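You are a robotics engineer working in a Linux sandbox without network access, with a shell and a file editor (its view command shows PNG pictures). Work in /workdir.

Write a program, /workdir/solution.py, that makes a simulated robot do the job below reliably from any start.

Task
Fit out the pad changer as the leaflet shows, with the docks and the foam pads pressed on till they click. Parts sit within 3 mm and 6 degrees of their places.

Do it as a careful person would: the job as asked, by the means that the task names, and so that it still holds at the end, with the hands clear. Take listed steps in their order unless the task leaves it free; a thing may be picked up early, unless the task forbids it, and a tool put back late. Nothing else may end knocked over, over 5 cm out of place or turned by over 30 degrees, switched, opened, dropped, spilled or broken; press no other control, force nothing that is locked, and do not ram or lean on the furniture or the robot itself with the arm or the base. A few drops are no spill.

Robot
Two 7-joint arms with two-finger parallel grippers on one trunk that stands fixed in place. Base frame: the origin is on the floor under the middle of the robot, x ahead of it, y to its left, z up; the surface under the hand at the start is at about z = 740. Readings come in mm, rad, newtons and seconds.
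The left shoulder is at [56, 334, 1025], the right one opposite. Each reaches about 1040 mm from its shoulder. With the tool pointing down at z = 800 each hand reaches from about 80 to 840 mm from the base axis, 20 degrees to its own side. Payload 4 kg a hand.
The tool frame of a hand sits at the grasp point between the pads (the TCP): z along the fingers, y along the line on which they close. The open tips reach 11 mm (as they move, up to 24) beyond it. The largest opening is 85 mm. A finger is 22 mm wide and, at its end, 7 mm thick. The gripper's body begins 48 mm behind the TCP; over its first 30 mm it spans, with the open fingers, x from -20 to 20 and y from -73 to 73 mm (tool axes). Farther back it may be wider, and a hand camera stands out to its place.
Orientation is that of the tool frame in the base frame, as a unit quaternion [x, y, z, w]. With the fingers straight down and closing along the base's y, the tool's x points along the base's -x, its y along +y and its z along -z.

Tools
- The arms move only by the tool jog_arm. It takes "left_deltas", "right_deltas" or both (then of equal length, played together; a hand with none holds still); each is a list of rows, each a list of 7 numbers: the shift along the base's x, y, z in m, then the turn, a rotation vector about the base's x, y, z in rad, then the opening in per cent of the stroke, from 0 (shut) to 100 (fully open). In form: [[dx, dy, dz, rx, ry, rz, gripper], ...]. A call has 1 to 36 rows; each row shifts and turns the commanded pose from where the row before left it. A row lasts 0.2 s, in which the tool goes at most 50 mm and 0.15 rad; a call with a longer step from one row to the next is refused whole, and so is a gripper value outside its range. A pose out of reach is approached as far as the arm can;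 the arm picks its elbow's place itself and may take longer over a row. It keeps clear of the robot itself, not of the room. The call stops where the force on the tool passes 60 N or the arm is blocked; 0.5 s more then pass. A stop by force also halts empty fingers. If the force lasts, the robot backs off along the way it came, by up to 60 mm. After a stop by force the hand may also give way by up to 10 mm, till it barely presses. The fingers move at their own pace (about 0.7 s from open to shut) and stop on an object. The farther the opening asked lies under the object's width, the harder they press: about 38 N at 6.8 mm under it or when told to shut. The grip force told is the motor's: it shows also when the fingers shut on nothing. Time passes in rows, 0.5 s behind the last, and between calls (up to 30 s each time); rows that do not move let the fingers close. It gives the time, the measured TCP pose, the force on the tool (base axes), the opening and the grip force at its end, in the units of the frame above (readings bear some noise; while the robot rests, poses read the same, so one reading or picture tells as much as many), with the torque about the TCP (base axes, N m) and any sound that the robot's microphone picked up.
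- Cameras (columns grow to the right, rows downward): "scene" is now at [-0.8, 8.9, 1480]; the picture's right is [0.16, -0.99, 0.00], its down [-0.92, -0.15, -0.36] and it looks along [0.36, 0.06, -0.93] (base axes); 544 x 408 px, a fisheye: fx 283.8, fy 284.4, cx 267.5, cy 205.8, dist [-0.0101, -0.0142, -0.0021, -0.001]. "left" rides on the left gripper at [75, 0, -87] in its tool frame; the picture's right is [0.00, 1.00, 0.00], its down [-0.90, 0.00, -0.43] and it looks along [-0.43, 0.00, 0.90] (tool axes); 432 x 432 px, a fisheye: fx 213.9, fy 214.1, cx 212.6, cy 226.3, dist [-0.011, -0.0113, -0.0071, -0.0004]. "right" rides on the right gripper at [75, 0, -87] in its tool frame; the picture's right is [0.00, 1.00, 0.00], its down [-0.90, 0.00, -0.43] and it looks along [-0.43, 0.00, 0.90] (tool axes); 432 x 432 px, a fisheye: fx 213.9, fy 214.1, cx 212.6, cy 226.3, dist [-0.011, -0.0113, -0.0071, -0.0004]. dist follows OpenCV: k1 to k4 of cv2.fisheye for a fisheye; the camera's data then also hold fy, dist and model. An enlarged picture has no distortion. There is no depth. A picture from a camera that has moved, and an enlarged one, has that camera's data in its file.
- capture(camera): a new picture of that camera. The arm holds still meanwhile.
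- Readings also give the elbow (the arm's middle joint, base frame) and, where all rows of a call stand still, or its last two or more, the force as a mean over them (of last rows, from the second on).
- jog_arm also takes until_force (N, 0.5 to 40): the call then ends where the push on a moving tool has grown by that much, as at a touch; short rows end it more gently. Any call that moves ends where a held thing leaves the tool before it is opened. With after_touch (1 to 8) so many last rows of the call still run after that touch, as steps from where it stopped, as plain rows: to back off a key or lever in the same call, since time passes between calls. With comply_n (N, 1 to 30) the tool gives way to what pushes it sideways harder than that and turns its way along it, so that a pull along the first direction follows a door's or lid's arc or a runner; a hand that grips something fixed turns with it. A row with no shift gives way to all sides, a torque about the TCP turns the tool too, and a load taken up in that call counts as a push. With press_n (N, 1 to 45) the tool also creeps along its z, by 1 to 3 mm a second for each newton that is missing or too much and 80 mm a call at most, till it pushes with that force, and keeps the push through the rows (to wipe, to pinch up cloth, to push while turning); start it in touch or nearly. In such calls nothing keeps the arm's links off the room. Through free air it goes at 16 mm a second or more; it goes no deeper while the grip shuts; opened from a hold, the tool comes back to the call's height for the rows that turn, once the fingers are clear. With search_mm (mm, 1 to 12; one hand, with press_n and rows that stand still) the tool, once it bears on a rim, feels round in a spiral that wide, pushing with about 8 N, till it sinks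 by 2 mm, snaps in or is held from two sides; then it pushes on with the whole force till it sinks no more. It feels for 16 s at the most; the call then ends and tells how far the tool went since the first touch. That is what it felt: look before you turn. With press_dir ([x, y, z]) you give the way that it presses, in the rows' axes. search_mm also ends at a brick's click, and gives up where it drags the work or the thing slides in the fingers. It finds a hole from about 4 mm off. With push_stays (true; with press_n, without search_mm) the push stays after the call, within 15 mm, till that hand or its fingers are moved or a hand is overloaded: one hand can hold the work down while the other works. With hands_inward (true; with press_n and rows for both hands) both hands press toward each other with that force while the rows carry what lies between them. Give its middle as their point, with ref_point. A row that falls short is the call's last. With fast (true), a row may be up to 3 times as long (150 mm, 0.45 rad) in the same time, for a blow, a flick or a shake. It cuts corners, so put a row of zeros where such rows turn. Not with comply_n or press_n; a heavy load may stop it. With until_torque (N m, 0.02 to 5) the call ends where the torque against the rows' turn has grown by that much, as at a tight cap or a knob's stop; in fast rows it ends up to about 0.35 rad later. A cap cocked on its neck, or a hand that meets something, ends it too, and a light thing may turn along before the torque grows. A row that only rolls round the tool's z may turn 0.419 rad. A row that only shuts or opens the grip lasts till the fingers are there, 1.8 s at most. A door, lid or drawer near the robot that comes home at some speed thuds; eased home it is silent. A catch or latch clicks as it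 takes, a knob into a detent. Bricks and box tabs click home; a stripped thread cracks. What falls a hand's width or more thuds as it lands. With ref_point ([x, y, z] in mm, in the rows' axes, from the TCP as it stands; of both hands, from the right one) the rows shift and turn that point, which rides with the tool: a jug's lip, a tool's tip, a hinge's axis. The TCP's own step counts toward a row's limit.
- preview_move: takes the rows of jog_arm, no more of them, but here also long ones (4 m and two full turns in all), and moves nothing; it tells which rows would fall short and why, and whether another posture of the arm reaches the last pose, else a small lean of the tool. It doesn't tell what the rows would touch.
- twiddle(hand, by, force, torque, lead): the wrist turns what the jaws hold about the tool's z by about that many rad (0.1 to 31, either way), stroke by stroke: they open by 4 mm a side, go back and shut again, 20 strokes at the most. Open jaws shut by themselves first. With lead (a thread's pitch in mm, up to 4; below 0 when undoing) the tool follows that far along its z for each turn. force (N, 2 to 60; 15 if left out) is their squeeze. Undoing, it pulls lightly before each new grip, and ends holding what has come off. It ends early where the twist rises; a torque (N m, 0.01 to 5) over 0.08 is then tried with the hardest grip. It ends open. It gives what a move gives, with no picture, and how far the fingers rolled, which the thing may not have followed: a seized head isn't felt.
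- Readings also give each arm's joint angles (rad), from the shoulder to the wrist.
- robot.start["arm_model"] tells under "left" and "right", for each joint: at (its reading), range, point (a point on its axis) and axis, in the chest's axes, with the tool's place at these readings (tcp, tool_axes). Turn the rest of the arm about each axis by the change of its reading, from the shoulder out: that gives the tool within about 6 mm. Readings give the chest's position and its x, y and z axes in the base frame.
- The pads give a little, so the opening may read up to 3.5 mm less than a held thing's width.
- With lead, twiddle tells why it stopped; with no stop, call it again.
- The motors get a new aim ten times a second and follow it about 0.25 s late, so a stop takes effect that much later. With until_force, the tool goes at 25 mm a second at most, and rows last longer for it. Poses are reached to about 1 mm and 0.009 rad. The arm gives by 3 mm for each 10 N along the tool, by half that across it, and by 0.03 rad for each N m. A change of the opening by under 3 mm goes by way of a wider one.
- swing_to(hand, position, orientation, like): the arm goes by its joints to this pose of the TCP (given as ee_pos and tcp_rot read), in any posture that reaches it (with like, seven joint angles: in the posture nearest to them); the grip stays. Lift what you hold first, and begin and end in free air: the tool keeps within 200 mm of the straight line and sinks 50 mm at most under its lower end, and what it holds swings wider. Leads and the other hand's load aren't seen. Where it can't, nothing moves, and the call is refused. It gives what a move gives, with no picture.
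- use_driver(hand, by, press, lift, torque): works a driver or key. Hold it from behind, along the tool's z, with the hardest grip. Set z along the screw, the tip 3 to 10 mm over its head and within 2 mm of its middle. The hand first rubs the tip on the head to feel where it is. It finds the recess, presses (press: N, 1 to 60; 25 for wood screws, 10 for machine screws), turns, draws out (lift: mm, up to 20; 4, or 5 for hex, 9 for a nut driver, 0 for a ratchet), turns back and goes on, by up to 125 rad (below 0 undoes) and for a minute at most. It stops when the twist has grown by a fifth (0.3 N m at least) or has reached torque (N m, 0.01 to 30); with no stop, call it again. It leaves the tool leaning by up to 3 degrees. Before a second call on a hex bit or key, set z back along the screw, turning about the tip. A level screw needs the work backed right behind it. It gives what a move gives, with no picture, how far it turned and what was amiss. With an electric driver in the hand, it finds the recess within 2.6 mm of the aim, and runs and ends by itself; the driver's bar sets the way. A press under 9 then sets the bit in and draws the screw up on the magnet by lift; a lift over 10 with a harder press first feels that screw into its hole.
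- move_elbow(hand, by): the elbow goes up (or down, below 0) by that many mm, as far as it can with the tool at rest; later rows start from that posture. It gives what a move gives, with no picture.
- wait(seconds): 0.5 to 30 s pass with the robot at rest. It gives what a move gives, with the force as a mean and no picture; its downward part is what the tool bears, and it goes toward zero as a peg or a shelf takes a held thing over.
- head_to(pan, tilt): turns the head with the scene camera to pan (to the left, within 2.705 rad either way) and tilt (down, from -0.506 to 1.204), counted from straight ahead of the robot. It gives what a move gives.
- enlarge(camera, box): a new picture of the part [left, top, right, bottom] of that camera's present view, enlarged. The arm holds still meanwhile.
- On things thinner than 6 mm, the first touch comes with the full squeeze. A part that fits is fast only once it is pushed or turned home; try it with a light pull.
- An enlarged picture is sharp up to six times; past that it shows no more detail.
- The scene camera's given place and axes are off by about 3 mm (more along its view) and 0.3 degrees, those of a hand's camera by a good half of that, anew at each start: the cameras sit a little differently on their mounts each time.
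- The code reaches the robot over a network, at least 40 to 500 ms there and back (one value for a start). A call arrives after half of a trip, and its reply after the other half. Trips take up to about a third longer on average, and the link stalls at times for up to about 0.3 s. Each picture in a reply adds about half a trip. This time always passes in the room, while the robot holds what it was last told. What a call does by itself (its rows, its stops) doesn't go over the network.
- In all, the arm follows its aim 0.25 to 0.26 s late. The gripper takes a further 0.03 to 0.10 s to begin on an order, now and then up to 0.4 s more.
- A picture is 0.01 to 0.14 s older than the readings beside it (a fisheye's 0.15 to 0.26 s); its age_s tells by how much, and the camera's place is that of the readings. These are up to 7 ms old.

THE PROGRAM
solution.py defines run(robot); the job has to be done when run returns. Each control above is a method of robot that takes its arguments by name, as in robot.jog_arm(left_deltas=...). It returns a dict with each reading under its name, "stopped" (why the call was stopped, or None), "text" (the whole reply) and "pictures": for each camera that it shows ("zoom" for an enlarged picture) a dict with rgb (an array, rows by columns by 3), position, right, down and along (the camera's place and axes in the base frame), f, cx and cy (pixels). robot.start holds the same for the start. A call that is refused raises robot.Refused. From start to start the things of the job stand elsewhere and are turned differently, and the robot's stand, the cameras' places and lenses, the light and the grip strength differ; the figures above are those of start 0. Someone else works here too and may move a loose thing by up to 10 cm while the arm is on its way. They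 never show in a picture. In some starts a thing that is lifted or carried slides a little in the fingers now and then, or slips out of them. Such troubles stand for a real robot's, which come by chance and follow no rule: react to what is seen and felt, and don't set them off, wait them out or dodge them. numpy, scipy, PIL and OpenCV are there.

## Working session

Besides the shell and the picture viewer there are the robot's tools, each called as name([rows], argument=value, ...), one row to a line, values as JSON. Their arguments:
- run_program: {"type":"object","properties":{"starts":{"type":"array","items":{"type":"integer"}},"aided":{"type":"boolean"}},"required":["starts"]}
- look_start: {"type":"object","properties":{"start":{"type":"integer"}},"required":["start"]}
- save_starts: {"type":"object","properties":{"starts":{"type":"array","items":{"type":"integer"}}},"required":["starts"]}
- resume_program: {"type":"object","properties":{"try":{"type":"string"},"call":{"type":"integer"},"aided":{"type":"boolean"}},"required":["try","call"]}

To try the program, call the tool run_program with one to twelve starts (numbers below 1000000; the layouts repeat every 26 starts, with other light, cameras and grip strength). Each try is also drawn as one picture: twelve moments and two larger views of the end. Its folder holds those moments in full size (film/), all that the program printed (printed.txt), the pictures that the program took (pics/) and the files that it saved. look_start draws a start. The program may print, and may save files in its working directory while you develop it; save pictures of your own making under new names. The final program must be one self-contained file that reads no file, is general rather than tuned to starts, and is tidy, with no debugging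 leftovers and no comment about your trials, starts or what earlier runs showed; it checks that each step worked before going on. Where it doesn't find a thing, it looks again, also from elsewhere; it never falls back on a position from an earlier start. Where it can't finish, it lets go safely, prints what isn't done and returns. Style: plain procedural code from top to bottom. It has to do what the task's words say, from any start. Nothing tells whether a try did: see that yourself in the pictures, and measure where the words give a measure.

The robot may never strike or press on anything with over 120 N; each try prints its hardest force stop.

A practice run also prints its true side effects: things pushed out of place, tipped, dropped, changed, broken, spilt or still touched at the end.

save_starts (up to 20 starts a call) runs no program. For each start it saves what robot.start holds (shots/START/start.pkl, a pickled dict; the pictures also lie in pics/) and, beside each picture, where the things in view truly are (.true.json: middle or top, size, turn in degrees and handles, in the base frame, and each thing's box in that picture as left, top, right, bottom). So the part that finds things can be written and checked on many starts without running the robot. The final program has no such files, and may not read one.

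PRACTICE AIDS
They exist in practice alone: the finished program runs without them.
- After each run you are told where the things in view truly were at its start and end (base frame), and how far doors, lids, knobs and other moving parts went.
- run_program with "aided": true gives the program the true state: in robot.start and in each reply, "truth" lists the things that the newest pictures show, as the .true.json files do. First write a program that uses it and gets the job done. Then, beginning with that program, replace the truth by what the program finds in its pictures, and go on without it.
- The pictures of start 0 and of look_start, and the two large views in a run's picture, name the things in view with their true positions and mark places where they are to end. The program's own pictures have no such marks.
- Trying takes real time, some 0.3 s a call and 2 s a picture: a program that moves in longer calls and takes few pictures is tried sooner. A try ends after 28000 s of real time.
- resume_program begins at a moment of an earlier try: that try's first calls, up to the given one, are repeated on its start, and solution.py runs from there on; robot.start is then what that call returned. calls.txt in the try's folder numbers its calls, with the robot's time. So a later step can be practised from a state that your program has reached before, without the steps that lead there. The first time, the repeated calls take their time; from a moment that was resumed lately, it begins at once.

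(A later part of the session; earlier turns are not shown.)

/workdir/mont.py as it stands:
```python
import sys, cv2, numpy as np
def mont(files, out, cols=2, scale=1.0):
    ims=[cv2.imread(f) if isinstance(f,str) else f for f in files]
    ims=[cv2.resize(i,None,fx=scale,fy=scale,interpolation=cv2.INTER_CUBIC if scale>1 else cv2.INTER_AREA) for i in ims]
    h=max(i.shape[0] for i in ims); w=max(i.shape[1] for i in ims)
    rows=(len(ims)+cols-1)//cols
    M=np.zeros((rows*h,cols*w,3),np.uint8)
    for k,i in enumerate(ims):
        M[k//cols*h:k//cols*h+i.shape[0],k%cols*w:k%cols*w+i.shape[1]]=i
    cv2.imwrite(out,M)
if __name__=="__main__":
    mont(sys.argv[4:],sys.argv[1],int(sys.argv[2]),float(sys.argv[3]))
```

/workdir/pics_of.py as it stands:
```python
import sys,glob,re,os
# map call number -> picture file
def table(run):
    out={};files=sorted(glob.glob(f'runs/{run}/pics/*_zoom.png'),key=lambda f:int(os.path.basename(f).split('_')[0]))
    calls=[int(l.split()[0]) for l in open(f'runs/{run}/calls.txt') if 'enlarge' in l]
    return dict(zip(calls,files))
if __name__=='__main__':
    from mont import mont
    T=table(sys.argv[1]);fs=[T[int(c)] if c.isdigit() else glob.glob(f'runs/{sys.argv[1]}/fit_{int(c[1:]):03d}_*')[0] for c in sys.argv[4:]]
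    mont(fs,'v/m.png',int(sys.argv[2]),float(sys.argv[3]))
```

```bash
cd /workdir; sed -n 401,900p solution.py
```

```text
        return []
    (u0, u1), (v0, v1) = ((k.min(), k.max() + 1) for k in np.nonzero(area))
    field = np.dstack([runs, colour - 0.5])[u0:u1 + 2 * rim, v0:v1 + 2 * rim]
    grid = grid[u0 + rim:u1 + rim, v0 + rim:v1 + rim]
    maps = []
    for axis in axes:
        template = np.zeros((2 * rim + 1, 2 * rim + 1, 3), np.float32)
        points, directions, weights, lengths = outline(kind, place, axis, view["eye"])
        stamp_edges(template, view, place, frame, points, directions, weights * lengths * in_sight(view, points), step)
        points, _, coloured, areas = outline(kind, place, axis, view["eye"], "skin")
        values = 0.8 * (coloured - 0.5) * areas / areas.sum()
        stamp(template[..., 2], on_plane(view, place, frame, points), values, step)
        maps.append(cv2.matchTemplate(field, template, cv2.TM_CCORR))
    maps = np.array(maps)
    best, found = maps.max(0), []
    for _ in range(spots):
        u, v = np.unravel_index(best.argmax(), best.shape)
        if found and best[u, v] < 0.35:
            break
        near = around(u, v, round(10 / step))
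        local = maps[:, near[0], near[1]].reshape(len(axes), -1)
        peaks, poses = local.max(1), []
        for _ in range(6):
            k = peaks.argmax()
            poses.append((grid[near].reshape(-1, 3)[local[k].argmax()], axes[k]))
            peaks[axes @ axes[k] > 0.93] = -1
        found.append(poses)
        best[around(u, v, round(18 / step))] = -1
    return found


def best_fit(kind, poses, view, prior):
    return max((fit_part(kind, middle, axis, view, prior) for middle, axis in poses), key=lambda part: part["score"])


def polish(part):
    """Fit again from poses that look alike, as long as that improves the fit."""
    for _ in range(3):
        middle, axis, ray = part["middle"], part["axis"], part["ray"]
        level, across, _ = frame_about(axis, ray).T
        poses = [(middle + axis * shift, axis * end) for shift in (-12, -6, 0, 6, 12) for end in (1, -1)]
        poses += [(middle, turned(0.22 * way) @ axis) for way in (level, -level, across, -across)]
        poses += [(middle + ray * shift, axis) for shift in (-8, 8)]
        poses += [(middle, 2 * (axis @ ray) * ray - axis), (middle, UP)]
        other = best_fit(part["kind"], poses, part["view"], part["prior"])
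        if other["score"] < part["score"] + 0.015:
            break
        part = other
    return part


def spot_fixture(model, view, place, half):
    """The rough pose (origin, heading) of the board or the leaflet, up to `half` away from a place."""
    step, frame = 3.0, np.eye(3)
    (points, directions), weights = model, np.ones(len(model[0]))
    turns = [turned(UP * heading) for heading in np.radians(np.arange(-20, 20.1, 1))]
    rim = np.ceil(np.max([abs(on_plane(view, place, frame, place + points @ t.T)).max(0) for t in turns], 0) / step)
    grid, _, runs = flatten(view, place, frame, half + rim * step, step)
    found = []
    for turn in turns:
        template = np.zeros((*(2 * rim.astype(int) + 1), 2), np.float32)
        stamp_edges(template, view, place, frame, place + points @ turn.T, directions @ turn.T, weights, step)
        _, score, _, (v, u) = cv2.minMaxLoc(cv2.matchTemplate(runs, template, cv2.TM_CCORR))
        found.append((score, grid[u + int(rim[0]), v + int(rim[1])], np.arctan2(turn[1, 0], turn[0, 0])))
    return np.append(*max(found, key=lambda entry: entry[0])[1:])


def fit_fixture(model, stand, slack, views, camera_slack=(1e-3, 1e-6), sigmas=(5, 4, 3, 2, 1.5, 1, 0.7, 0.5, 0.4, 0.4)):
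    """Fit a fixture's stand (origin and heading) and one camera's error to its views, each within its slack.

    Gives the stand, the camera's error and the share of the edges that were found.
    """
    places, runs = model
    slack = np.concatenate([slack, np.repeat(camera_slack, 3)])
    expected = values = np.concatenate([stand, views[0]["fix"]])
    for sigma in sigmas:
        matrix, vector = np.diag(1 / slack ** 2), (expected - values) / slack ** 2
        turn, hits, total = turned(UP * values[3]), 0, 1e-9
        points = values[:3] + places @ turn.T
        for view in views:
            correct(view, values[4:])
            across, miss, fit, shown = match_edges(view, points, runs @ turn.T, sigma)
            slope = np.hstack([across, np.cross(points - values[:3], across)[:, 2:], -across @ view["told_axes"],
                               -np.cross(points - view["eye"], across) @ view["told_axes"]])
            weights = fit * shown * pixel_weight(view, values[:3]) * 0.3
            matrix += slope.T * weights @ slope
            vector += slope.T @ (weights * miss)
            hits, total = hits + (fit * shown).sum(), total + shown.sum()
        values = values + np.linalg.solve(matrix, vector)
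    for view in views:
        correct(view, values[4:])
    return values[:4], values[4:], hits / total


def colour_gain(views, stand):
    """The factors for red, green and blue that give the board its proper colour."""
    x, y = np.meshgrid([-60, 60, 80, 150], np.arange(-360, 361, 10))
    points = stand[:3] + np.stack([x.ravel(), y.ravel(), np.full(x.size, BOARD_Z)], 1) @ turned(UP * stand[3]).T
    colours = [sample(view["rgb"], project(view, points)[None])[0, in_sight(view, points)] for view in views]
    return BOARD_COLOUR / np.maximum(np.median(np.vstack(colours), 0), 1)


# ---------------------------------------------------------------- the hand and the room around it
# A pose of a hand is [x, y, z, yaw, lean along x, lean along y]; straight lines between poses keep the wrist's winding.
# A hold gives a part's middle and axis in the tool's frame, its span between the fingers and the gap to take it with.

SIDE = {"left": 1, "right": -1}
SHOULDER = {hand: np.array([58, 332 * side, 1025]) for hand, side in SIDE.items()}
UPPER_ARM, FOREARM, WRIST = 420.8, 314.3, 309.5
FINGERS_DOWN = np.diag([-1.0, 1.0, -1.0])
RISE = np.array([0, 0, 1.0, 0, 0, 0])
STROKE, LOOK_HEIGHT, TALLEST_PART = 85, 75, 62
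MAP_CORNER, MAP_SIZE = np.array([-420, -760]), (900, 1520)
# Room kept round the hand, sideways and below, and the cost of a pose that lacks it.
MARGINS = [(1, 1, np.inf), (3, 2, 5), (6, 3, 2), (11, 3, 0.7)]


def rotation_of(pose):
    return turned([pose[5], -pose[4], 0]) @ turned(UP * pose[3]) @ FINGERS_DOWN


def pose_of(tcp, rotation, near_yaw):
    lean = unit(rotation[:2, 2]) * np.arccos(np.clip(-rotation[2, 2], -1, 1))
    flat = turned([-lean[1], lean[0], 0]) @ rotation @ FINGERS_DOWN
    yaw = near_yaw + (np.arctan2(flat[1, 0], flat[0, 0]) - near_yaw + np.pi) % (2 * np.pi) - np.pi
    return np.array([*tcp, yaw, *lean])


def is_near(a, b, distance, turn):
    return np.linalg.norm(a[:3] - b[:3]) < distance and np.linalg.norm(a[3:] - b[3:]) < turn


def fingertip(gap):
    """How far the fingers reach beyond the TCP at an opening."""
    return 11 + 57.15 * (np.sqrt(1 - (gap / 114.3 - 0.0997) ** 2) - 0.765)


def hand_boxes(gap):
    """The fingers, the gripper's body, the wrist and the cameras, as boxes in the tool's frame."""
    half, tip = gap / 2, fingertip(gap)
    finger = np.array([[[-11, half, tip - 38], [11, half + 7, tip]],
                       [[-8, half + 7, tip - 38], [8, half + 15, tip - 9]],
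                       [[-20, half, tip - 58], [20, half + 33, tip - 33]]])
    return np.vstack([finger, finger[:, ::-1] * [1, -1, 1],
                      [[[-20, -73, -100], [20, 73, -45]], [[-46, -46, -340], [46, 46, -78]],
                       [[40, -22, -125], [100, 22, -68]], [[0, -50, -200], [85, 50, -140]]]])


@lru_cache(maxsize=100)
def hand_points(gap):
    points = []
    for box in hand_boxes(gap):
        spacing = 4 if box[:, 2].max() > 0 else 9 if box[:, 2].max() > -70 else 16
        counts = np.ceil(abs(box[1] - box[0]) / spacing).astype(int) + 1
        cells = np.indices(counts).reshape(3, -1).T / (counts - 1)
        points.append(box[0] + (box[1] - box[0]) * cells[((cells == 0) | (cells == 1)).any(1)])
    return np.vstack(points)


def strain(hand, tcp, rotations):
    """What it costs the arm to take each pose (infinite if out of reach), and the yaw that its wrist would have."""
    side, fingers = SIDE[hand], rotations[:, :, 2]
    arm = tcp - WRIST * fingers - SHOULDER[hand]
    length = np.linalg.norm(arm, axis=1)
    along, outward = unit(arm), np.array([0, 0.3 * side, 1])
    cos = np.clip((UPPER_ARM ** 2 - FOREARM ** 2 + length ** 2) / (2 * UPPER_ARM * length), -1, 1)[:, None]
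    elbow = UPPER_ARM * (cos * along + np.sqrt(1 - cos ** 2) * unit(outward - (along @ outward)[:, None] * along))
    forearm = unit(arm - elbow)
    bend = np.arccos(np.clip((forearm * fingers).sum(1), -1, 1))
    hinge = unit(np.cross(forearm, fingers))
    twist = np.arccos(np.clip((hinge * unit(np.cross(outward, along))).sum(1), -1, 1))
    roll = side * np.arctan2(-(hinge * rotations[:, :, 0]).sum(1), (hinge * rotations[:, :, 1]).sum(1)) % (2 * np.pi)
    tilt = np.arccos(np.clip(-fingers[:, 2], -1, 1))
    cost = ((tilt / 0.55) ** 2 + (np.maximum(length - 630, 0) / 40) ** 2 + (np.maximum(330 - length, 0) / 40) ** 2
            + (np.maximum(bend - 1.7, 0) / 0.15) ** 2 + (np.maximum(0.5 - bend, 0) / 0.15) ** 2
            + (twist / 1.3) ** 4 + ((roll - np.pi) / 2.4) ** 6 + 0.1 * roll)
    beyond = (length > 712) | (length < 250) | (bend > 2) | (abs(roll - np.pi) > 2.9) | (tilt > 1.3)
    return np.where(beyond, np.inf, cost), np.arctan2(-hinge[:, 0], hinge[:, 1]) + side * roll


def on_board(job, local):
    return job.board[:3] + np.array(local, float) @ turned(UP * job.board[3]).T


def map_cells(job, points):
    """The map's cells under points, and the points' heights over the table."""
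    local = (points - job.board[:3]) @ turned(UP * job.board[3])
    cells = np.clip(np.round(local[..., :2] - MAP_CORNER).astype(int), 0, np.array(MAP_SIZE) - 1)
    return (cells[..., 0], cells[..., 1]), local[..., 2] - TABLE_Z


def map_fixtures(job):
    """Map the heights over the table of what parts rest on (ground), cannot be in (solid), and of all fixtures."""
    x, y = np.indices(MAP_SIZE) + MAP_CORNER[:, None, None]
    ground = np.where((x >= BOARD_X[0]) & (x <= BOARD_X[1]) & (abs(y) <= BOARD_Y), BOARD_Z - TABLE_Z, 0)
    ground[(abs(x) <= BASE_X) & (abs(y) <= BASE_Y)] = -TABLE_Z
    solid = ground
    if job.leaflet is not None:
        foot, heading = (job.leaflet[:3] - job.board[:3]) @ turned(UP * job.board[3]), job.leaflet[3] - job.board[3]
        behind = (x - foot[0]) * np.cos(heading) + (y - foot[1]) * np.sin(heading)
        beside = (y - foot[1]) * np.cos(heading) - (x - foot[0]) * np.sin(heading)
        solid = np.maximum(solid, np.clip((behind + 2) / np.tan(LEAFLET_LEAN), 0, 255) * (abs(beside) <= LEAFLET_Y + 3))
    cleats = (abs(x) <= BASE_X + 10) & (abs(y) <= BASE_Y + 10)
    fixtures = np.maximum(solid, cleats * (BOARD_Z - TABLE_Z + 8))
    for hx, hy, r, height in HOLDERS:
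        fixtures[(x - hx) ** 2 + (y - hy) ** 2 <= r ** 2] = BOARD_Z - TABLE_Z + height
    # Beyond the board's ends the bench holds a tray and file holders, which the hand passes high above.
    fixtures[(abs(y) > BOARD_Y + 195) | (y < -BOARD_Y - 102) & (x > -20) & (x < 200)] = 255
    job.ground, job.solid, job.fixtures = (heights.astype(np.uint8) for heights in (ground, solid, fixtures))


def map_room(job, without=None):
    """Map the fixtures and all parts but one, grown by each margin."""
    heights = job.fixtures.copy()
    for part in job.loose + [seat for seat in job.seats if seat["filled"]]:
        if part is not without:
            (u, v), z = map_cells(job, surface(part["kind"], part["middle"], part["axis"]))
            layers = np.zeros_like(heights)
            for level in np.arange(z.max() - 0.5, max(z.min(), 0), -2)[::-1]:
                corners = cv2.convexHull(np.stack([v, u], 1)[z >= level].astype(np.int32))
                cv2.fillConvexPoly(layers, corners, int(min(level + 2, z.max() + 0.5)))
            heights = np.maximum(heights, layers)
    job.room = [cv2.dilate(heights, cv2.getStructuringElement(cv2.MORPH_ELLIPSE, (2 * side + 1,) * 2))
                for side, _, _ in MARGINS]


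def crowding(job, points):
    """What it costs to have each set of points so near to other things (infinite if they would touch)."""
    cells, z = map_cells(job, points)
    cost = np.zeros(len(points))
    for heights, (_, below, price) in zip(job.room[::-1], MARGINS[::-1]):
        cost[(z < heights[cells] + float(below)).any(1)] = price
    return cost


def route(job, start, goal, points):
    """The corners of a way that keeps the given points of the tool well over everything."""
    poses = np.linspace(start, goal, 2 + int(np.linalg.norm((goal - start) * [1, 1, 0, 120, 150, 150]) / 12))
    cells, z = map_cells(job, np.array([[*pose[:2], 0] + points @ rotation_of(pose).T for pose in poses]))
    unseen = TALLEST_PART - 10 if np.linalg.norm((goal - start)[:2]) > 40 else 0  # A part may have been moved.
    level = (np.maximum(job.room[-1][cells], unseen) - z).max() + 18
    return [pose + RISE * max(level - pose[2], 0) for pose in (start, goal)] + [goal]


def over_hole(job, place, holes=HOLES, reach=24):
    return min(np.linalg.norm((place - on_board(job, [*hole, 0]))[:2]) for hole in holes) < reach


def resting(job, kind, slack):
    """Equations for a part that lies on the ground, unless it is in a hole or on top of what is fitted there."""
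    def prior(middle, axis):
        cells, z = map_cells(job, surface(kind, middle, axis))
        sunk = (job.ground[cells] - z).max()
        if over_hole(job, middle, reach=50 if sunk < -8 else 24):
            return []
        return [(RISE / slack, np.clip(sunk, -6, 6) / slack)]
    return prior


def buried(job, kind, middle, axis):
    """The share of a part that a pose would put inside the table, the board, the base or the leaflet."""
    cells, z = map_cells(job, surface(kind, middle, axis))
    return np.mean(job.solid[cells] > z + (16 if over_hole(job, middle) else 5))


def pinched(tcp, rotation):
    """Equations for a part that is centred and squared by the fingers."""
    across = rotation[:, 1]
    return lambda middle, axis: [(np.array([*across * 2, 0, 0, 0]), 2 * across @ (tcp - middle)),
                                 (np.array([0, 0, 0, *np.cross(axis, across) * 80]), -80 * across @ axis)]


# ---------------------------------------------------------------- choosing grasps

def new_hold(kind, middle, axis, span, spare, price):
    return SimpleNamespace(kind=kind, middle=middle, axis=axis, span=span, gap=span + spare, price=price)


def side_holds(kind, spare):
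    """The ways to hold a part across its width, each with the cost of a slight grip or of a poor view."""
    (low, high), span = SHAPES[kind]["grip"], 2 * SHAPES[kind]["radius"]
    band, tip = np.arange(low + 0.5, high), fingertip(span)
    offsets = [0] + [(high - low) / 2 - inset for inset in (1, 4, 10) if (high - low) / 2 - inset > 3]
    found = []
    for slant in np.radians(np.arange(-168, 181, 12)):
        axis = np.array([np.sin(slant), 0, -np.cos(slant)])
        for spot in (low + high) / 2 + np.array(offsets) * (1 if abs(slant) < 1.7 else -1):
            for depth in (5, 8, 13):
                middle = UP * (tip - depth) - axis * spot
                x, _, z = (middle + band[:, None] * axis).T
                gripped = ((abs(x) < 10) & (z < tip - 1.5)).sum()
                price = (0.25 * max(min(len(band), 18) - gripped, 0) + 0.12 * (13 - depth) + 0.3 * (12 - spare)
                         + 1.5 * ("pad" in kind and 0.3 < slant < 1))
                if gripped >= 7:
                    found.append(new_hold(kind, middle, axis, span, spare, price))
    return found


def end_holds(kind):
    """The ways to pinch a part along its axis, which only serve to move it out of a tight spot."""
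    low, high, inset = SHAPES[kind]["pinch"]
    middle = np.array([0, (SHAPES[kind]["height"] - low - high) / 2, fingertip(high - low) + inset])
    return [new_hold(kind, middle * [1, end, 1], np.array([0, end, 0]), high - low, 12, 4) for end in (1, -1)]


def load_points(hold):
    return np.vstack([hand_points(hold.span), surface(hold.kind, hold.middle, hold.axis)])


def stances(job, hand, hold, place, rolls=24):
    """The poses in which a hand has its part at a place (middle and axis), as (cost, pose), the cheapest first."""
    toward = UP if abs(place["axis"][2]) < 0.99 else on_board(job, [1, 0, 0]) - job.board[:3]
    spins = turned(np.outer(np.arange(rolls) * 2 * np.pi / rolls, UP))
    in_hand = frame_about(hold.axis, np.cross([0, 1, 0], hold.axis) + UP / 99)
    rotations = frame_about(place["axis"], toward) @ spins @ in_hand.T
    tcps = place["middle"] - rotations @ hold.middle
    cost, yaws = strain(hand, tcps, rotations)
    cost += (rotations[:, 2, 1] / 0.25) ** 2
    open_ones = np.nonzero(cost < 25)[0]
    shut = hand_points(hold.span)
    points = np.vstack([hand_points(hold.gap), shut[shut[:, 2] > 5]])
    cost = cost[open_ones] + crowding(job, tcps[open_ones, None] + points @ rotations[open_ones].transpose(0, 2, 1))
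    return [(cost[i], pose_of(tcps[k], rotations[k], yaws[k]))
            for i, k in zip(np.argsort(cost), open_ones[np.argsort(cost)]) if cost[i] < np.inf]


def plans(job, part, goals, holds):
    """The ways to pick a part up and bring it to one of the goals, the cheapest first."""
    found = []
    for hand in SIDE:
        here = job.pose[hand]
        near = np.linalg.norm(here[:3] - part["middle"]) < 200
        for hold in holds:
            picks = [(cost + hold.price + (min(4 * abs(pick - here)[3:].sum(), 2) if near else 2)
                      + 4 * sum(is_near(pick, other, 12, 0.35) for other in job.failed), pick)
                     for cost, pick in stances(job, hand, hold, part)[:6]]
            for goal in goals if picks else []:
                found += [dict(cost=cost + more + goal.get("price", 0) + 0.25 * abs(end[3] - pick[3]),
                               hand=hand, hold=hold, pick=pick, end=end, goal=goal)
                          for more, end in stances(job, hand, hold, goal)[:4] for cost, pick in picks]
    return sorted(found, key=lambda plan: plan["cost"])


def set_downs(job, kind):
    """Poses in which a part can be left on a free patch of the table, in front of the board."""
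    patches = [on_board(job, [x, y, TABLE_Z]) for x in (-150, -185) for y in range(-240, 241, 30)]
    ring = np.array([[r * np.cos(t), r * np.sin(t), 4] for r in range(0, 121, 15) for t in np.arange(0, 6.28, 0.2)])

    def drawback(patch):
        cells, _ = map_cells(job, patch + ring)
        taken = np.linalg.norm(ring[job.room[-1][cells] > 12], axis=1)
        return abs(patch[1]) - 6 * taken.min(initial=110)

    patch = min(patches, key=drawback)
    tilts = (1.05, np.pi / 2, 2.7) if "plate" in kind else (np.pi / 2,)
    axes = [turned(UP * heading) @ [np.sin(t), 0, np.cos(t)] for t in tilts for heading in np.arange(8) * np.pi / 4]
    return [dict(kind=kind, middle=patch - UP * surface(kind, np.zeros(3), axis)[:, 2].min(), axis=axis)
            for axis in [UP] + axes + [-UP]]


def priced(job, goals, seat):
    """Places to leave a part at, in the order of what it costs to go on from there to its seat."""
    for goal in goals:
        goal["price"] = 30 + 10 * angle(goal["axis"], UP) / 90
    for hand in SIDE:
        for hold in side_holds(seat["kind"], 12):
            for more, _ in stances(job, hand, hold, seat)[:1]:
                for goal in goals:
                    for cost, _ in stances(job, hand, hold, goal)[:1]:
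                        goal["price"] = min(goal["price"], cost + more + hold.price + 4)
    return sorted(goals, key=lambda goal: goal["price"])


# ---------------------------------------------------------------- moving

PARKED = {hand: np.array([270, 340 * side, 1150, 1.5 * side, 0, 0]) for hand, side in SIDE.items()}
PARKED_JOINTS = np.array([-0.2, -0.25, -0.2, 1.75, -0.05, 1.65, 1.6])


def take_in(job, reply):
    """Keep a reply's readings. The wrist's joints tell how far round each hand is wound."""
    job.now.update(reply)
    job.clicked |= "heard: snap" in reply.get("text", "")
    for hand, side in SIDE.items():
        tcp, joints = job.now[hand + "_ee_pos"], job.now[hand + "_joint angles"]
        x, y, _ = tcp - SHOULDER[hand]
        yaw = np.arctan2(y, x) + side * (np.pi - joints[6] - 0.8 * joints[4])
        job.pose[hand] = pose_of(tcp, Rotation.from_quat(job.now[hand + "_tcp_rot"]).as_matrix(), yaw)


def call(job, control, **arguments):
    reply = getattr(job.robot, control)(**arguments)
    take_in(job, reply)
    return reply


def jog(job, hand, rows, **options):
    return call(job, "jog_arm", **{hand + "_deltas": rows}, **options)


def still_row(job, hand):
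    return [0] * 6 + [100 * job.grip[hand] / STROKE]


def rows_through(job, hand, corners, stride, swing=0.14, ending=(0.65, 0.3, 0.05)):
    """Rows that take a hand through some poses, slowing down at each."""
    rows, start = [], job.pose[hand]
    for goal in corners:
        span = goal - start
        count = max(np.linalg.norm(span[:3]) / stride, (abs(span[3]) + np.linalg.norm(span[4:])) / swing)
        if count > 1e-3:
            shares = np.cumsum([0] + [1] * int(count) + list(ending))
            poses = start + np.outer(shares / shares[-1], span)
            rows += [[*(b - a)[:3] / 1000, *Rotation.from_matrix(rotation_of(b) @ rotation_of(a).T).as_rotvec(),
                      100 * job.grip[hand] / STROKE] for a, b in zip(poses, poses[1:])]
        start = goal
    return rows


def move(job, hand, corners, stride=45, **options):
    """Move through some poses; tells whether the hand got to the last one."""
    rows = rows_through(job, hand, corners, stride) + [still_row(job, hand)]
    for first in range(0, len(rows), 36):
        if jog(job, hand, rows[first:first + 36], **options)["stopped"]:
            break
    return is_near(job.pose[hand], corners[-1], 5, 0.06)


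def creep(job, hand, goal, force):
    """Move slowly, stopping at a touch."""
    return move(job, hand, [goal], stride=5, until_force=force)


def travel(job, hand, goal, hold=None):
    """Go to a pose over all that is in the way, empty or with a part."""
    points = load_points(hold) if hold else hand_points(job.grip[hand])
    return move(job, hand, route(job, job.pose[hand], goal, points), stride=35 if hold else 45)


def can_follow(job, hand, corners):
    rows = rows_through(job, hand, corners, stride=300, swing=0.6, ending=(1,))
    try:
        return not rows or "fall short" not in job.robot.preview_move(**{hand + "_deltas": rows})["text"]
    except job.robot.Refused:
        return False


def set_fingers(job, hand, gap):
    job.grip[hand] = gap
    jog(job, hand, [still_row(job, hand)])


def is_holding(job, hand, hold):
    return -4 < job.now[hand + "_finger_gap"] - hold.span < 2


def is_empty(job, hand):
    return job.grip[hand] > 0 or job.now[hand + "_finger_gap"] < 3


def backed_off(pose, distance):
    """A pose that far up from another, along a way on which open fingers pass a part."""
    across = rotation_of(pose)[:, 1]
    return pose + np.append(unit(UP - across[2] * across) * distance, np.zeros(3))


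def swing_to_park(job, hand):
    move(job, hand, [job.pose[hand] + RISE * max(1120 - job.pose[hand][2], 0)])
    with suppress(job.robot.Refused):
        call(job, "swing_to", hand=hand, position=PARKED[hand][:3].tolist(), like=PARKED_JOINTS.tolist(),
             orientation=Rotation.from_matrix(rotation_of(PARKED[hand])).as_quat().tolist())


def park(job, hand):
    """Take a hand out of the head's view, with the arm in a posture that can go anywhere."""
    if not is_near(job.pose[hand], PARKED[hand], 30, 0.2):
        map_room(job)
        travel(job, hand, PARKED[hand])
        if abs(job.now[hand + "_joint angles"] - PARKED_JOINTS).max() > 0.9:
            swing_to_park(job, hand)


def make_way(job, hand, without=None):
    """Park the other hand and bring the map up to date."""
    park(job, "left" if hand == "right" else "right")
    map_room(job, without)


# ---------------------------------------------------------------- looking

AXES, FEW_AXES = sphere(70, 25), sphere(20, 21)
TILES = [(x, y) for x in (-100, 140) for y in (-375, -125, 125, 375)]
OUTER_TILES = ([(x, y) for x in (-320, 360) for y in range(-500, 501, 250)]
               + [(x, y) for x in (-100, 140) for y in (-600, 600)])
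# The scores that make a part worth a closer look, that confirm it there, and that leave no doubt.
LIKELY, SURE, CLEAR = 0.3, 0.45, 0.55


def camera_pose(picture):
    return np.array(picture["position"]), np.stack([picture[k] for k in ("right", "down", "along")], 1)
```

```bash
cd /workdir; sed -n 901,1200p solution.py
```

```text
def snap(job, camera, place, size):
    """An enlarged picture of a patch about `size` wide round a place."""
    lens = job.lens[camera]
    eye, axes = camera_pose(lens)
    if camera in SIDE:
        tcp, rotation = job.pose[camera][:3], rotation_of(job.pose[camera])
        eye, axes = tcp + rotation @ job.mount[camera][0], rotation @ job.mount[camera][1]
    ray = (place - eye) @ axes
    off = np.arctan2(np.hypot(ray[0], ray[1]), ray[2])
    off *= 1 + lens["dist"] @ off ** np.array([2, 4, 6, 8])
    spot = [lens["cx"], lens["cy"]] + unit(ray[:2]) * lens["f"] * off
    limits = np.array(lens["rgb"].shape[1::-1])
    half = np.clip(lens["f"] * size / 2 / np.linalg.norm(ray), 36, limits.min() / 2)
    spot = np.clip(spot, half, limits - half)
    reply = call(job, "enlarge", camera=camera, box=[int(edge) for edge in (*spot - half, *spot + half)])
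    view = make_view(reply["pictures"]["zoom"], job.fix[camera], job.gain[camera])
    if camera in SIDE:
        view["fingers"] = tcp, rotation, hand_boxes(job.now[camera + "_finger_gap"])[:7]
    return view


def hover(job, hand, place, roll, lean=0.0, sway=0.0):
    """Bring a hand's camera over a place, leaning outward no less than asked and as far as the reach needs."""
    outward = unit((place - SHOULDER[hand])[:2])
    yaw = np.arctan2(outward[1], outward[0]) + SIDE[hand] * roll
    sideways = outward[::-1] * [-sway, sway]
    poses = np.array([[0, 0, 0, yaw, *(outward * more + sideways)] for more in np.arange(lean, 0.9, 0.05)])
    rotations = np.array([rotation_of(pose) for pose in poses])
    poses[:, :3] = place - 150 * rotations[:, :, 2]
    cost = strain(hand, poses[:, :3], rotations)[0]
    cost += crowding(job, poses[:, None, :3] + hand_points(STROKE) @ rotations.transpose(0, 2, 1))
    job.grip[hand] = STROKE
    return cost.min() < np.inf and travel(job, hand, poses[cost.argmin()])


def find_board(job):
    """Find the board roughly with the head, turning it about if need be."""
    for pan, tilt in ((0, 0.85), (0.35, 0.85), (-0.35, 0.85), (0, 1.1), (0, 0.65)):
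        call(job, "head_to", pan=pan, tilt=tilt)
        job.lens["scene"] = call(job, "capture", camera="scene")["pictures"]["scene"]
        place = np.array([600 * np.cos(pan), 600 * np.sin(pan), 740 - TABLE_Z])
        view = snap(job, "scene", place, 1200)
        stand = spot_fixture(board_outline(), view, place, np.array([200, 250]))
        job.board, _, share = fit_fixture(board_outline(), stand, [20, 20, 0.5, 0.1], [view], sigmas=(9, 7, 5, 4, 3, 2))
        if share > 0.5:
            return True
    return False


def find_leaflet(job):
    place = on_board(job, [BOARD_X[1] + 60, 0, TABLE_Z])
    view = snap(job, "scene", place + [60, 0, 110], 600)
    stand = spot_fixture(leaflet_outline(), view, place, np.array([120, 150]))
    stand, _, share = fit_fixture(leaflet_outline(), stand, [20, 20, 0.1, 0.1], [view], sigmas=(6, 4, 3, 2, 1.5))
    job.leaflet = stand if share > 0.45 else None


def head_tiles(job):
    return [snap(job, "scene", on_board(job, [x, y, BOARD_Z]), 360) for x, y in TILES]


def set_up(job):
    """Measure the board's place and, on the board, each camera's error. Tells whether that worked."""
    job.fix = {camera: np.zeros(6) for camera in job.lens}
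    if not find_board(job):
        return False
    find_leaflet(job)
    map_fixtures(job)
    map_room(job)
    rough, slack = job.board[:3], None
    for hand, side in SIDE.items():
        views = []
        for roll, lean, sway in ((0.6, 0, 0.3), (2.0, 0, -0.3), (3.5, 0.5, 0), (1.3, 0, 0), (2.7, 0.2, 0)):
            if len(views) < 3 and hover(job, hand, job.board[:3], roll, lean, sway * side):
                views.append(snap(job, hand, job.board[:3], 290))
        park(job, hand)
        if not views:
            return False
        if slack is None:
            job.board = spot_fixture(board_outline(), views[-1], job.board[:3], np.array([40, 40]))
            slack = [10, 10, 5, 0.05]
        job.board, job.fix[hand], share = fit_fixture(board_outline(), job.board, slack, views, (2, 0.004))
        if share < 0.45:
            return False
        job.gain[hand] = job.gain[hand] * colour_gain(views, job.board)
        slack = [0.15, 0.15, 0.3, 0.001]
    job.fix["scene"][:3] = (job.board[:3] - rough) @ camera_pose(job.lens["scene"])[1]
    views = head_tiles(job)
    _, job.fix["scene"], share = fit_fixture(board_outline(), job.board, [1e-3, 1e-3, 1e-3, 1e-6], views, (4, 0.006))
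    job.gain["scene"] = job.gain["scene"] * colour_gain(views, job.board)
    find_leaflet(job)
    map_fixtures(job)
    for seat in job.seats:
        seat["middle"] = on_board(job, [*HOLES[seat["hole"]], seat["height"]])
    return share > 0.45


def pick_out(kind, view, place, half, axes=AXES, expected=(), prior=None):
    """The best pose of a part within `half` of a place, or None."""
    first, *others = guesses(kind, view, place, (half, half), axes, spots=3) or [[]]
    best = None
    for poses in filter(None, [first + list(expected), *others]):
        part = polish(best_fit(kind, poses, view, prior))
        if part["score"] > (best["score"] if best else LIKELY):
            best = part
        if part["score"] > CLEAR:
            break
    return best


def search_ground(job, kind, view, place, half):
    """All that might be such a part, lying within `half` of a place."""
    place, found = np.append(place[:2], job.board[2] + BOARD_Z + 10), []
    for (middle, axis), *_ in guesses(kind, view, place, half, FEW_AXES, UP, spots=6, step=1.8):
        if buried(job, kind, middle, axis) < 0.6:
            found += [best_fit(kind, poses, view, resting(job, kind, 1.5))
                      for poses in guesses(kind, view, middle, (16, 16), AXES)]
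    return [part for part in found if part["score"] > 0.7 * LIKELY]


def missing(job, kind):
    needed = sum(not seat["filled"] for seat in job.seats if seat["kind"] == kind)
    return needed - sum(part["kind"] == kind for part in job.loose)


def is_new(job, part):
    """Tells that a sighting is neither in the place of a known part nor in line with one of its make."""
    family = "plate" if "plate" in part["kind"] else part["kind"]
    return (all(np.linalg.norm(part["middle"] - other["middle"]) > 22 for other in job.loose)
            and all(np.linalg.norm(np.cross(part["middle"] - other["middle"], part["ray"])) > 20
                    for other in job.loose + [seat for seat in job.seats if seat["filled"]] if family in other["kind"]))


def adopt(job, candidates, least=LIKELY):
    """Take the likeliest candidates for the parts that are missing: the clear ones first, then the best of the rest."""
    def merit(part):
        doubt = sum(weight for kind, spot, weight in job.doubts
                    if kind == part["kind"] and np.linalg.norm(part["middle"] - spot) < 25)
        doubt *= 0.3 if part["view"]["fingers"] else 1
        return part["score"] - doubt - 2 * buried(job, part["kind"], part["middle"], part["axis"])

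    def wanted(part, bar):
        return missing(job, part["kind"]) > 0 and merit(part) > bar and is_new(job, part)

    polished = []
    for part in sorted(filter(None, candidates), key=merit, reverse=True):
        if wanted(part, least - 0.15):
            polished.append(polish(part))
            if wanted(polished[-1], CLEAR):
                job.loose.append(polished.pop())
    for part in sorted(polished, key=merit, reverse=True):
        if wanted(part, least):
            job.loose.append(part)


def forget(job, part):
    job.loose = [other for other in job.loose if other is not part]


def lose(job, part, doubt):
    """Give up on a part's place. It stays a lead if it was well seen, but later sightings there are doubted."""
    forget(job, part)
    job.doubts.append((part["kind"], part["middle"], doubt))
    if part["score"] > SURE:
        job.leads.append((part["kind"], part["middle"]))


def facing(views, place):
    """The view that has a place nearest to its middle."""
    return min(views, key=lambda view: np.linalg.norm(project(view, place) / view["rgb"].shape[1::-1] - 0.5))


def is_still_there(part, view):
    found = fit_part(part["kind"], part["middle"], part["axis"], view, sigmas=(1.5, 1, 0.7))
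    shift = np.cross(found["middle"] - part["middle"], found["ray"])
    return found["score"] > LIKELY and np.linalg.norm(shift) < 4 and angle(found["axis"], part["axis"]) < 20


def nearer_hand(place):
    return "left" if place[1] > 0 else "right"


def is_seated(job, hand, seat):
    """Look whether a part sits in its place."""
    def on_axis(middle, _):
        return [(row, row[:3] @ (seat["middle"] - middle)) for row in np.eye(6)[:2]]

    part = fit_part(seat["kind"], seat["middle"], UP, snap(job, hand, seat["middle"], 110), on_axis, (1.5, 1, 0.7, 0.5))
    offset = part["middle"] - seat["middle"]
    return part["score"] > CLEAR and np.linalg.norm(offset[:2]) < 2.5 and offset[2] < 3 and angle(part["axis"], UP) < 6


def recheck(job, seat):
    """Look at a doubtful seat from close by. Tells whether its part is there, in place or not."""
    hand, kind = nearer_hand(seat["middle"]), seat["kind"]
    make_way(job, hand)
    for roll in (1.3, 2.4):
        seat["filled"] = hover(job, hand, seat["middle"], roll) and is_seated(job, hand, seat)
        if seat["filled"]:
            return True
    print(f"The {kind} at hole {seat['hole'] + 1} does not sit right.")
    job.leads.append((kind, seat["middle"]))
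    before, view = len(job.loose), snap(job, hand, seat["middle"], 140)
    adopt(job, [pick_out(kind, view, seat["middle"], 25, prior=resting(job, kind, 3))], SURE)
    return len(job.loose) > before


def find_parts(job, views):
    """Check in the head's views that the loose parts are where they were, and seek those that are not."""
    candidates = []
    for part in job.loose:
        if not is_still_there(part, facing(views, part["middle"])):
            lose(job, part, 0)
            if part["view"]["fingers"]:  # What a hand saw from close by counts more than a faint sighting.
                candidates.append(dict(part, score=SURE + 0.05))
    candidates += [pick_out(kind, facing(views, place), place, 25, prior=resting(job, kind, 1.5))
                   for kind, place in job.leads[-6:] if missing(job, kind) > 0]
    for kind in SHAPES:
        for view, (x, y) in zip(views, TILES) if missing(job, kind) > 0 else []:
            candidates += search_ground(job, kind, view, on_board(job, [x, y, 0]), (130, 135))
    adopt(job, candidates)


def check_seats(job, views):
    """Check the topmost part at each hole that nothing lies over. Tells whether all of them are in place."""
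    fitted = [seat for seat in job.seats if seat["filled"]]
    for hole, place in enumerate(HOLES):
        if not any(over_hole(job, part["middle"], [place], 35) for part in job.loose):
            for seat in reversed(fitted):
                if seat["hole"] == hole and (is_still_there(seat, facing(views, seat["middle"])) or recheck(job, seat)):
                    break
    return all(seat["filled"] for seat in fitted)


def survey(job):
    """Take stock with the head. A stray part might hide a seat, so seats are judged only while none is astray."""
    for hand in SIDE:
        park(job, hand)
    views = head_tiles(job)
    find_parts(job, views)
    handled = {seat["kind"] for seat in job.seats if seat["tries"]}
    astray = (any(missing(job, kind) > 0 for kind in handled)
              or any(part["kind"] in handled and part["score"] < SURE for part in job.loose))
    if not astray and not check_seats(job, views):
        find_parts(job, views)


def stack_tops(job):
    """The places where a part would lie on top of what is fitted at each hole."""
    fitted = [seat for seat in job.seats if seat["filled"]]
    return [on_board(job, [*HOLES[hole], 22 + max([seat["height"] for seat in fitted if seat["hole"] == hole] + [-10])])
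            for hole in range(len(HOLES))]


def hunt(job, kind):
    """Seek a part that the survey missed: farther out with the head, then from close by with the hands."""
    wanted, candidates = missing(job, kind), []
    for hand in SIDE:
        park(job, hand)
    for x, y in OUTER_TILES:
        place = on_board(job, [x, y, TABLE_Z])
        candidates += search_ground(job, kind, snap(job, "scene", place, 360), place, (130, 135))
    adopt(job, candidates, CLEAR)
    leads = [place for other, place in reversed(job.leads) if other == kind][:2] or [job.board[:3]]
    others = [on_board(job, [x, y, TABLE_Z + 20]) for x in (-150, 0, 150) for y in range(-400, 401, 160)]
    for place in leads + sorted(stack_tops(job) + others, key=lambda place: np.linalg.norm(place - leads[0])):
        if missing(job, kind) < wanted:
            return
        hand = nearer_hand(place)
        make_way(job, hand)
        if hover(job, hand, place + UP * 15, 1.6):
            view = snap(job, hand, place, 260)
            adopt(job, [pick_out(kind, view, place, 40, prior=resting(job, kind, 3)),
                        *search_ground(job, kind, view, place, (100, 100))], CLEAR)


def look_closely(job, hand, part, doubt):
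    """Measure a part's pose with a hand's camera; a faint sighting will do where it bears out a clear one."""
    kind, middle = part["kind"], part["middle"]
    view = snap(job, hand, middle, 140)
    found = pick_out(kind, view, middle, 30, AXES, [(middle, part["axis"])], resting(job, kind, 3))
    if not found or found["score"] - 2 * buried(job, kind, found["middle"], found["axis"]) < SURE:
        found = part if part["score"] > CLEAR and is_still_there(part, view) else None
    forget(job, part)
    if found and is_new(job, found):
        part.update(found)
        job.loose.append(part)
        return True
    print(f"The {kind} is not where it was expected; looking for it.")
    lose(job, part, doubt)
    return False


def held_pose(job, hand, hold):
    """The middle and the axis of a held part in the base frame."""
    rotation = rotation_of(job.pose[hand])
    return job.pose[hand][:3] + rotation @ hold.middle, rotation @ hold.axis
```

```bash
cd /workdir; sed -n 1201,1480p solution.py
```

```text
def measure_hold(job, hand, hold):
    """See how a part now sits in the fingers. It takes clear evidence to believe in a big change."""
    kind, (middle, axis) = hold.kind, held_pose(job, hand, hold)
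    view = snap(job, hand, middle, 110)
    tcp, rotation = job.pose[hand][:3], rotation_of(job.pose[hand])
    axes, prior = turned(np.outer(np.radians(np.arange(-90, 91, 10)), rotation[:, 1])) @ axis, pinched(tcp, rotation)
    fits = [fit_part(kind, middle - UP * slip, axis, view, prior, (1.4, 1, 0.7, 0.5, 0.5)) for slip in (0, 2, 4, 6)]
    fits += filter(None, [pick_out(kind, view, middle, 15, axes, [(middle, axis)], prior)])
    changes = [np.linalg.norm(fit["middle"] - middle) / 100 + angle(fit["axis"], axis) / 200 for fit in fits]
    part = fits[np.argmax([fit["score"] - min(change, 0.2) for fit, change in zip(fits, changes)])]
    if part["score"] > LIKELY:
        hold.middle, hold.axis = (part["middle"] - tcp) @ rotation, part["axis"] @ rotation


# ---------------------------------------------------------------- handling one part

def first_feasible(job, part, options, most, refused):
    """The cheapest plan, costing less than `most`, that the arm can follow from end to end."""
    patience = len(refused) + 12
    for plan in sorted(options, key=lambda plan: plan["cost"]):
        if plan["cost"] >= most or len(refused) == patience:
            break
        hand, above = plan["hand"], backed_off(plan["pick"], LOOK_HEIGHT)
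        if any(hand == other["hand"] and is_near(plan["pick"], other["pick"], 99, 0.3)
               and is_near(plan["end"], other["end"], 99, 0.3) for other in refused):
            continue
        make_way(job, hand, part)
        way = route(job, job.pose[hand], above, hand_points(plan["hold"].gap)) + [plan["pick"]]
        if can_follow(job, hand, way + route(job, plan["pick"], plan["end"], load_points(plan["hold"]))):
            return plan
        refused.append(plan)
    return None


def choose(job, part, seat, refused):
    """Plan to take a part straight to its seat or, where that is awkward, to set it down for a better grip."""
    kind, goals, options = part["kind"], None, []
    map_room(job, part)
    for spare in (12, 7):
        options += plans(job, part, [seat], side_holds(kind, spare))
        best = first_feasible(job, part, options, 16, refused)
        if best is None:
            goals = goals or priced(job, set_downs(job, kind), seat)
            options += (plans(job, part, goals[:6], side_holds(kind, spare)) if spare == 12
                        else plans(job, part, goals, side_holds(kind, spare) + end_holds(kind)))
            best = first_feasible(job, part, options, 25 if spare == 12 else np.inf, refused)
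        if best:
            return best
    return None


def approach(job, part, seat):
    """Bring a hand over a part and look at it closely, till the plan fits what is seen. Gives the plan."""
    refused = []
    for looks in range(6):
        plan = choose(job, part, seat, refused)
        if looks and plan is None:
            break
        hand = plan["hand"] if plan else nearer_hand(part["middle"])
        if looks and is_near(job.pose[hand], backed_off(plan["pick"], LOOK_HEIGHT), 20, 0.3):
            return plan
        make_way(job, hand)
        if plan:
            job.grip[hand] = plan["hold"].gap
            arrived = travel(job, hand, backed_off(plan["pick"], LOOK_HEIGHT))
        else:
            arrived = hover(job, hand, part["middle"], 1.6)
        if not arrived:
            break
        if not look_closely(job, hand, part, 0.25):
            return None
    job.failed += [plan["pick"]] if plan else []
    if part["score"] < CLEAR:
        lose(job, part, 0.12)
    return None


def let_go(job, hand, hold):
    set_fingers(job, hand, max(hold.gap, min(job.now[hand + "_finger_gap"] + 6, STROKE)))
    move(job, hand, [backed_off(job.pose[hand], LOOK_HEIGHT)], stride=25)


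def grasp(job, part, plan):
    """Lower the open fingers round a part and shut them; tells whether they have it."""
    hand, hold = plan["hand"], plan["hold"]
    job.grip[hand] = hold.gap
    move(job, hand, [backed_off(plan["pick"], LOOK_HEIGHT)])
    if creep(job, hand, plan["pick"], 4):
        set_fingers(job, hand, 0)
        if is_holding(job, hand, hold):
            forget(job, part)
            return True
    print(f"The fingers missed the {hold.kind}; looking again.")
    job.failed.append(plan["pick"])
    lose(job, part, 0.08)
    let_go(job, hand, hold)
    return False


def bring(job, hand, hold, seat, end):
    """Carry a part to just over its seat, allowing for how it really sits in the fingers."""
    for measured in range(4):
        options = stances(job, hand, hold, seat)
        if not options:
            return False
        end = min(options, key=lambda option: option[0] + 6 * abs(option[1] - end)[3:].sum())[1]
        if measured and is_near(job.pose[hand], end + RISE * (seat["depth"] + 14), 5, 0.1):
            break
        if not (travel(job, hand, end + RISE * (seat["depth"] + 14), hold) and is_holding(job, hand, hold)):
            return False
        measure_hold(job, hand, hold)
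    else:
        return False
    move(job, hand, [end + RISE * (seat["depth"] + 5)])
    for _ in range(2):
        middle, axis = held_pose(job, hand, hold)
        miss = (seat["middle"] - middle - (UP - axis) * SHAPES[hold.kind]["height"] / 2) * [1, 1, 0]
        if np.linalg.norm(miss) > 0.7:
            move(job, hand, [job.pose[hand] + np.append(miss, np.zeros(3))])
    return is_holding(job, hand, hold)


def push_home(job, hand, hold, seat, reach):
    """Lower a part into its seat, feel for the opening if it catches, and press. Tells whether it is down."""
    def proud():
        return held_pose(job, hand, hold)[0][2] - seat["middle"][2]

    job.clicked = False
    creep(job, hand, job.pose[hand] - RISE * (proud() + 6), 6)
    if is_holding(job, hand, hold) and proud() > seat["depth"] - 4:
        jog(job, hand, [still_row(job, hand)] * 5, press_n=12, search_mm=reach, press_dir=[0, 0, -1])
    for force in (15, 30) if seat["clicks"] else (12,):
        if is_holding(job, hand, hold) and (not job.clicked if seat["clicks"] else proud() > 1.5):
            creep(job, hand, job.pose[hand] - RISE * (proud() + 15), force)
    return job.clicked or is_holding(job, hand, hold) and proud() < 3


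def lower(job, hand):
    """Go straight down till the hand or its load touches something."""
    creep(job, hand, job.pose[hand] - RISE * (job.pose[hand][2] - job.board[2] - TABLE_Z), 3)


def set_down(job, hand, hold, plan=None):
    """Leave a held part on the table: as planned, or else as the hand best can."""
    if plan is None:
        options = [dict(cost=cost + 3 * abs(end - job.pose[hand])[3:].sum(), end=end, goal=goal)
                   for goal in set_downs(job, hold.kind) for cost, end in stances(job, hand, hold, goal)]
        patch = set_downs(job, hold.kind)[0]
        as_it_is = dict(end=np.append(patch["middle"] + UP * 60, job.pose[hand][3:]), goal=patch)
        plan = min(options, key=lambda option: option["cost"], default=as_it_is)
    if not travel(job, hand, plan["end"] + RISE * 20, hold) and not is_empty(job, hand):
        travel(job, hand, np.append(plan["end"][:3] + UP * 50, job.pose[hand][3:]), hold)
    if is_empty(job, hand):
        print(f"The {hold.kind} slipped out of the fingers.")
    else:
        lower(job, hand)
    middle, axis = held_pose(job, hand, hold)
    job.leads.append((hold.kind, middle))
    let_go(job, hand, hold)
    look_closely(job, hand, dict(kind=hold.kind, middle=middle, axis=axis, score=0), 0)


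def work_on(job, part, seat):
    """One go at a seat. Whatever comes of it, the hand ends empty."""
    plan = approach(job, part, seat)
    seat["tries"] += 1 if plan else 0.5
    if plan is None or not grasp(job, part, plan):
        return
    hand, hold, end = plan["hand"], plan["hold"], plan["end"]
    if plan["goal"] is not seat:
        set_down(job, hand, hold, plan)
        return
    offset = part["middle"] - seat["middle"]
    started = np.linalg.norm(offset[:2]) < 4 and offset[2] < seat["depth"] - 3 and angle(part["axis"], UP) < 8
    for attempt in range(3):
        if not (started and attempt == 0 or bring(job, hand, hold, seat, end)):
            break
        if push_home(job, hand, hold, seat, 4 + 2 * attempt):
            let_go(job, hand, hold)
            seat["filled"] = is_seated(job, hand, seat)
            if not seat["filled"]:
                recheck(job, seat)
            elif seat["clicks"] and not job.clicked:
                print(f"The {hold.kind} is pressed home, but no click was heard.")
            return
        if not is_holding(job, hand, hold):
            break
    if is_empty(job, hand):
        print(f"The {hold.kind} slipped out of the fingers.")
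        job.leads += [(hold.kind, seat["middle"]), (hold.kind, np.append(job.pose[hand][:2], job.board[2]))]
        let_go(job, hand, hold)
    else:
        print(f"The {hold.kind} would not go in; setting it down for a new grip.")
        set_down(job, hand, hold)


# ---------------------------------------------------------------- the job

def new_job(robot):
    seats = [dict(kind=kind, hole=hole, height=height, depth=depth, clicks=clicks, axis=UP, step=step,
                  filled=False, tries=0)
             for step, row in enumerate(STEPS) for kind, hole, height, depth, clicks in row]
    lens = dict(robot.start["pictures"])
    job = SimpleNamespace(robot=robot, now={}, pose={}, grip=dict(left=STROKE, right=STROKE), clicked=False,
                          lens=lens, mount={}, fix={}, gain={camera: 1 for camera in lens},
                          board=None, leaflet=None, seats=seats, loose=[], leads=[], doubts=[], failed=[])
    take_in(job, robot.start)
    for hand in SIDE:
        (eye, axes), rotation = camera_pose(lens[hand]), rotation_of(job.pose[hand])
        job.mount[hand] = (eye - job.pose[hand][:3]) @ rotation, rotation.T @ axes
    return job


def next_task(job):
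    """The next seat of the earliest unfinished step, and the part for it (None if none is known)."""
    todo = [seat for seat in job.seats if not seat["filled"]]
    seat = min(todo, key=lambda seat: (seat["step"], seat["tries"] // 4))
    twins = [other for other in todo if other["kind"] == seat["kind"] and other is not seat]

    def way(part):
        distance = np.linalg.norm(part["middle"] - seat["middle"])
        otherwise = sum(np.linalg.norm(part["middle"] - twin["middle"]) for twin in twins)
        return distance > 25, distance ** 2 - otherwise ** 2

    return seat, min((part for part in job.loose if part["kind"] == seat["kind"]), key=way, default=None)


def fit_out(job):
    for hand in SIDE:
        swing_to_park(job, hand)
    if not any(set_up(job) for _ in range(2)):
        print("The pad changer was not found.")
        return
    while True:
        survey(job)
        if all(seat["filled"] for seat in job.seats):
            break
        seat, part = next_task(job)
        if part is None:
            hunt(job, seat["kind"])
            seat, part = next_task(job)
        if part:
            work_on(job, part, seat)
        else:
            seat["tries"] += 4
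            job.doubts = []
        if seat["tries"] > 14:
            break
    for hand in SIDE:
        park(job, hand)


def make_safe(job):
    """Lower whatever a hand still holds till it rests, and let go of it."""
    for hand in SIDE:
        if job.grip[hand] == 0:
            with suppress(job.robot.Refused):
                lower(job, hand)
                set_fingers(job, hand, STROKE)
                move(job, hand, [backed_off(job.pose[hand], LOOK_HEIGHT)], stride=25)


def run(robot):
    job = new_job(robot)
    try:
        fit_out(job)
    except robot.Refused as refusal:
        print("The robot refused a call:", refusal)
    finally:
        make_safe(job)
    undone = [f"{seat['kind']} at hole {seat['hole'] + 1}" for seat in job.seats if not seat["filled"]]
    print("Not done: " + ", ".join(undone) if undone else "The pad changer is fitted out.")
```

```bash
cd /workdir; ls runs | tail -30; ls runs/022_start19; sed -n 195,222p runs/022_start19/calls.txt | cut -c1-260; echo; sed -n 124,150p runs/022_start24/calls.txt | cut -c1-260; cat goes.py
```

```text
019_start35
019_start53
019_start54
020_start53
020_start55
020_start56
020_start58
021_start13
021_start14
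021_start15
021_start16
021_start17
021_start18
022_start19
022_start20
022_start21
022_start22
022_start23
022_start24
022_start25
023_start104
023_start135
023_start163
023_start192
023_start219
023_start246
023_start274
023_start302
023_start330
023_start358
calls.txt
film
film.png
pics
printed.txt
solution.py
195 381.7 s enlarge
196 385.9 s jog_arm
197 386.1 s enlarge
198 386.4 s enlarge
199 386.7 s enlarge
200 387.1 s enlarge
201 387.4 s enlarge
202 387.8 s enlarge
203 388.1 s enlarge
204 388.4 s enlarge
205 392.0 s preview_move
206 395.6 s jog_arm
207 395.8 s enlarge
208 401.0 s preview_move
209 402.5 s jog_arm
210 406.9 s jog_arm
211 408.2 s jog_arm
212 409.4 s jog_arm
213 411.4 s jog_arm
214 414.9 s jog_arm
215 415.1 s enlarge
216 415.5 s enlarge
217 415.8 s enlarge
218 416.2 s enlarge
219 416.5 s enlarge
220 416.9 s enlarge
221 417.3 s enlarge
222 417.6 s enlarge

124 278.4 s jog_arm
125 281.4 s swing_to
126 281.5 s enlarge
127 281.6 s enlarge
128 281.8 s enlarge
129 282.0 s enlarge
130 282.1 s enlarge
131 282.3 s enlarge
132 282.4 s enlarge
133 282.6 s enlarge
134 287.5 s preview_move
135 291.6 s jog_arm
136 291.6 s enlarge
137 299.6 s preview_move
138 301.0 s jog_arm
139 305.4 s jog_arm
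140 306.6 s jog_arm
141 307.8 s jog_arm
142 309.6 s jog_arm
143 313.6 s jog_arm
144 313.7 s enlarge
145 313.9 s enlarge
146 314.0 s enlarge
147 314.2 s enlarge
148 314.4 s enlarge
149 314.5 s enlarge
150 314.7 s enlarge
"""split a final-build run into goes by its pictures; show goes that never reached the base"""
import sys,json,cv2,numpy as np
from pics_of import table
from mont import mont
ims=[]
for run in sys.argv[1:]:
    T=table(run);goes=[];cur=None
    for c,f in T.items():
        d=json.load(open(f[:-3]+'json'));head=d['position'][2]>1350
        if c<32: continue
        if head:
            if cur is None or cur['hand']: cur=dict(head=[],hand=[]);goes.append(cur)
            cur['head'].append((f,d))
        elif cur: cur['hand'].append((c,f,d))
    print(run,[len(g['hand']) for g in goes])
    for g,n in zip(goes,goes[1:]):
        if len(g['hand'])==1:
            c,f,d=g['hand'][0];P=np.array(d['position'])+np.array(d['along'])*(765-d['position'][2])/d['along'][2]
            def change(x,y):
                x,y=(cv2.GaussianBlur(cv2.imread(z[0]),(0,0),2).astype(float) for z in (x,y));return (abs(x-y).max(-1)>40).sum() if x.shape==y.shape else 0
            k=int(np.argmax([change(x,y) for x,y in zip(g['head'][-8:],n['head'][:8])]))
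            row=[cv2.imread(f),cv2.imread(g['head'][-8:][k][0]),cv2.imread(n['head'][:8][k][0])]
            row=[cv2.resize(i,(400,400)) for i in row]
            for i,t in zip(row,('%s hand, call %d'%(run,c),'head before','head after')): cv2.putText(i,t,(3,15),0,.5,(0,0,255),1)
            ims+=row
if ims: mont(ims,'v/m.png',3,1)
```

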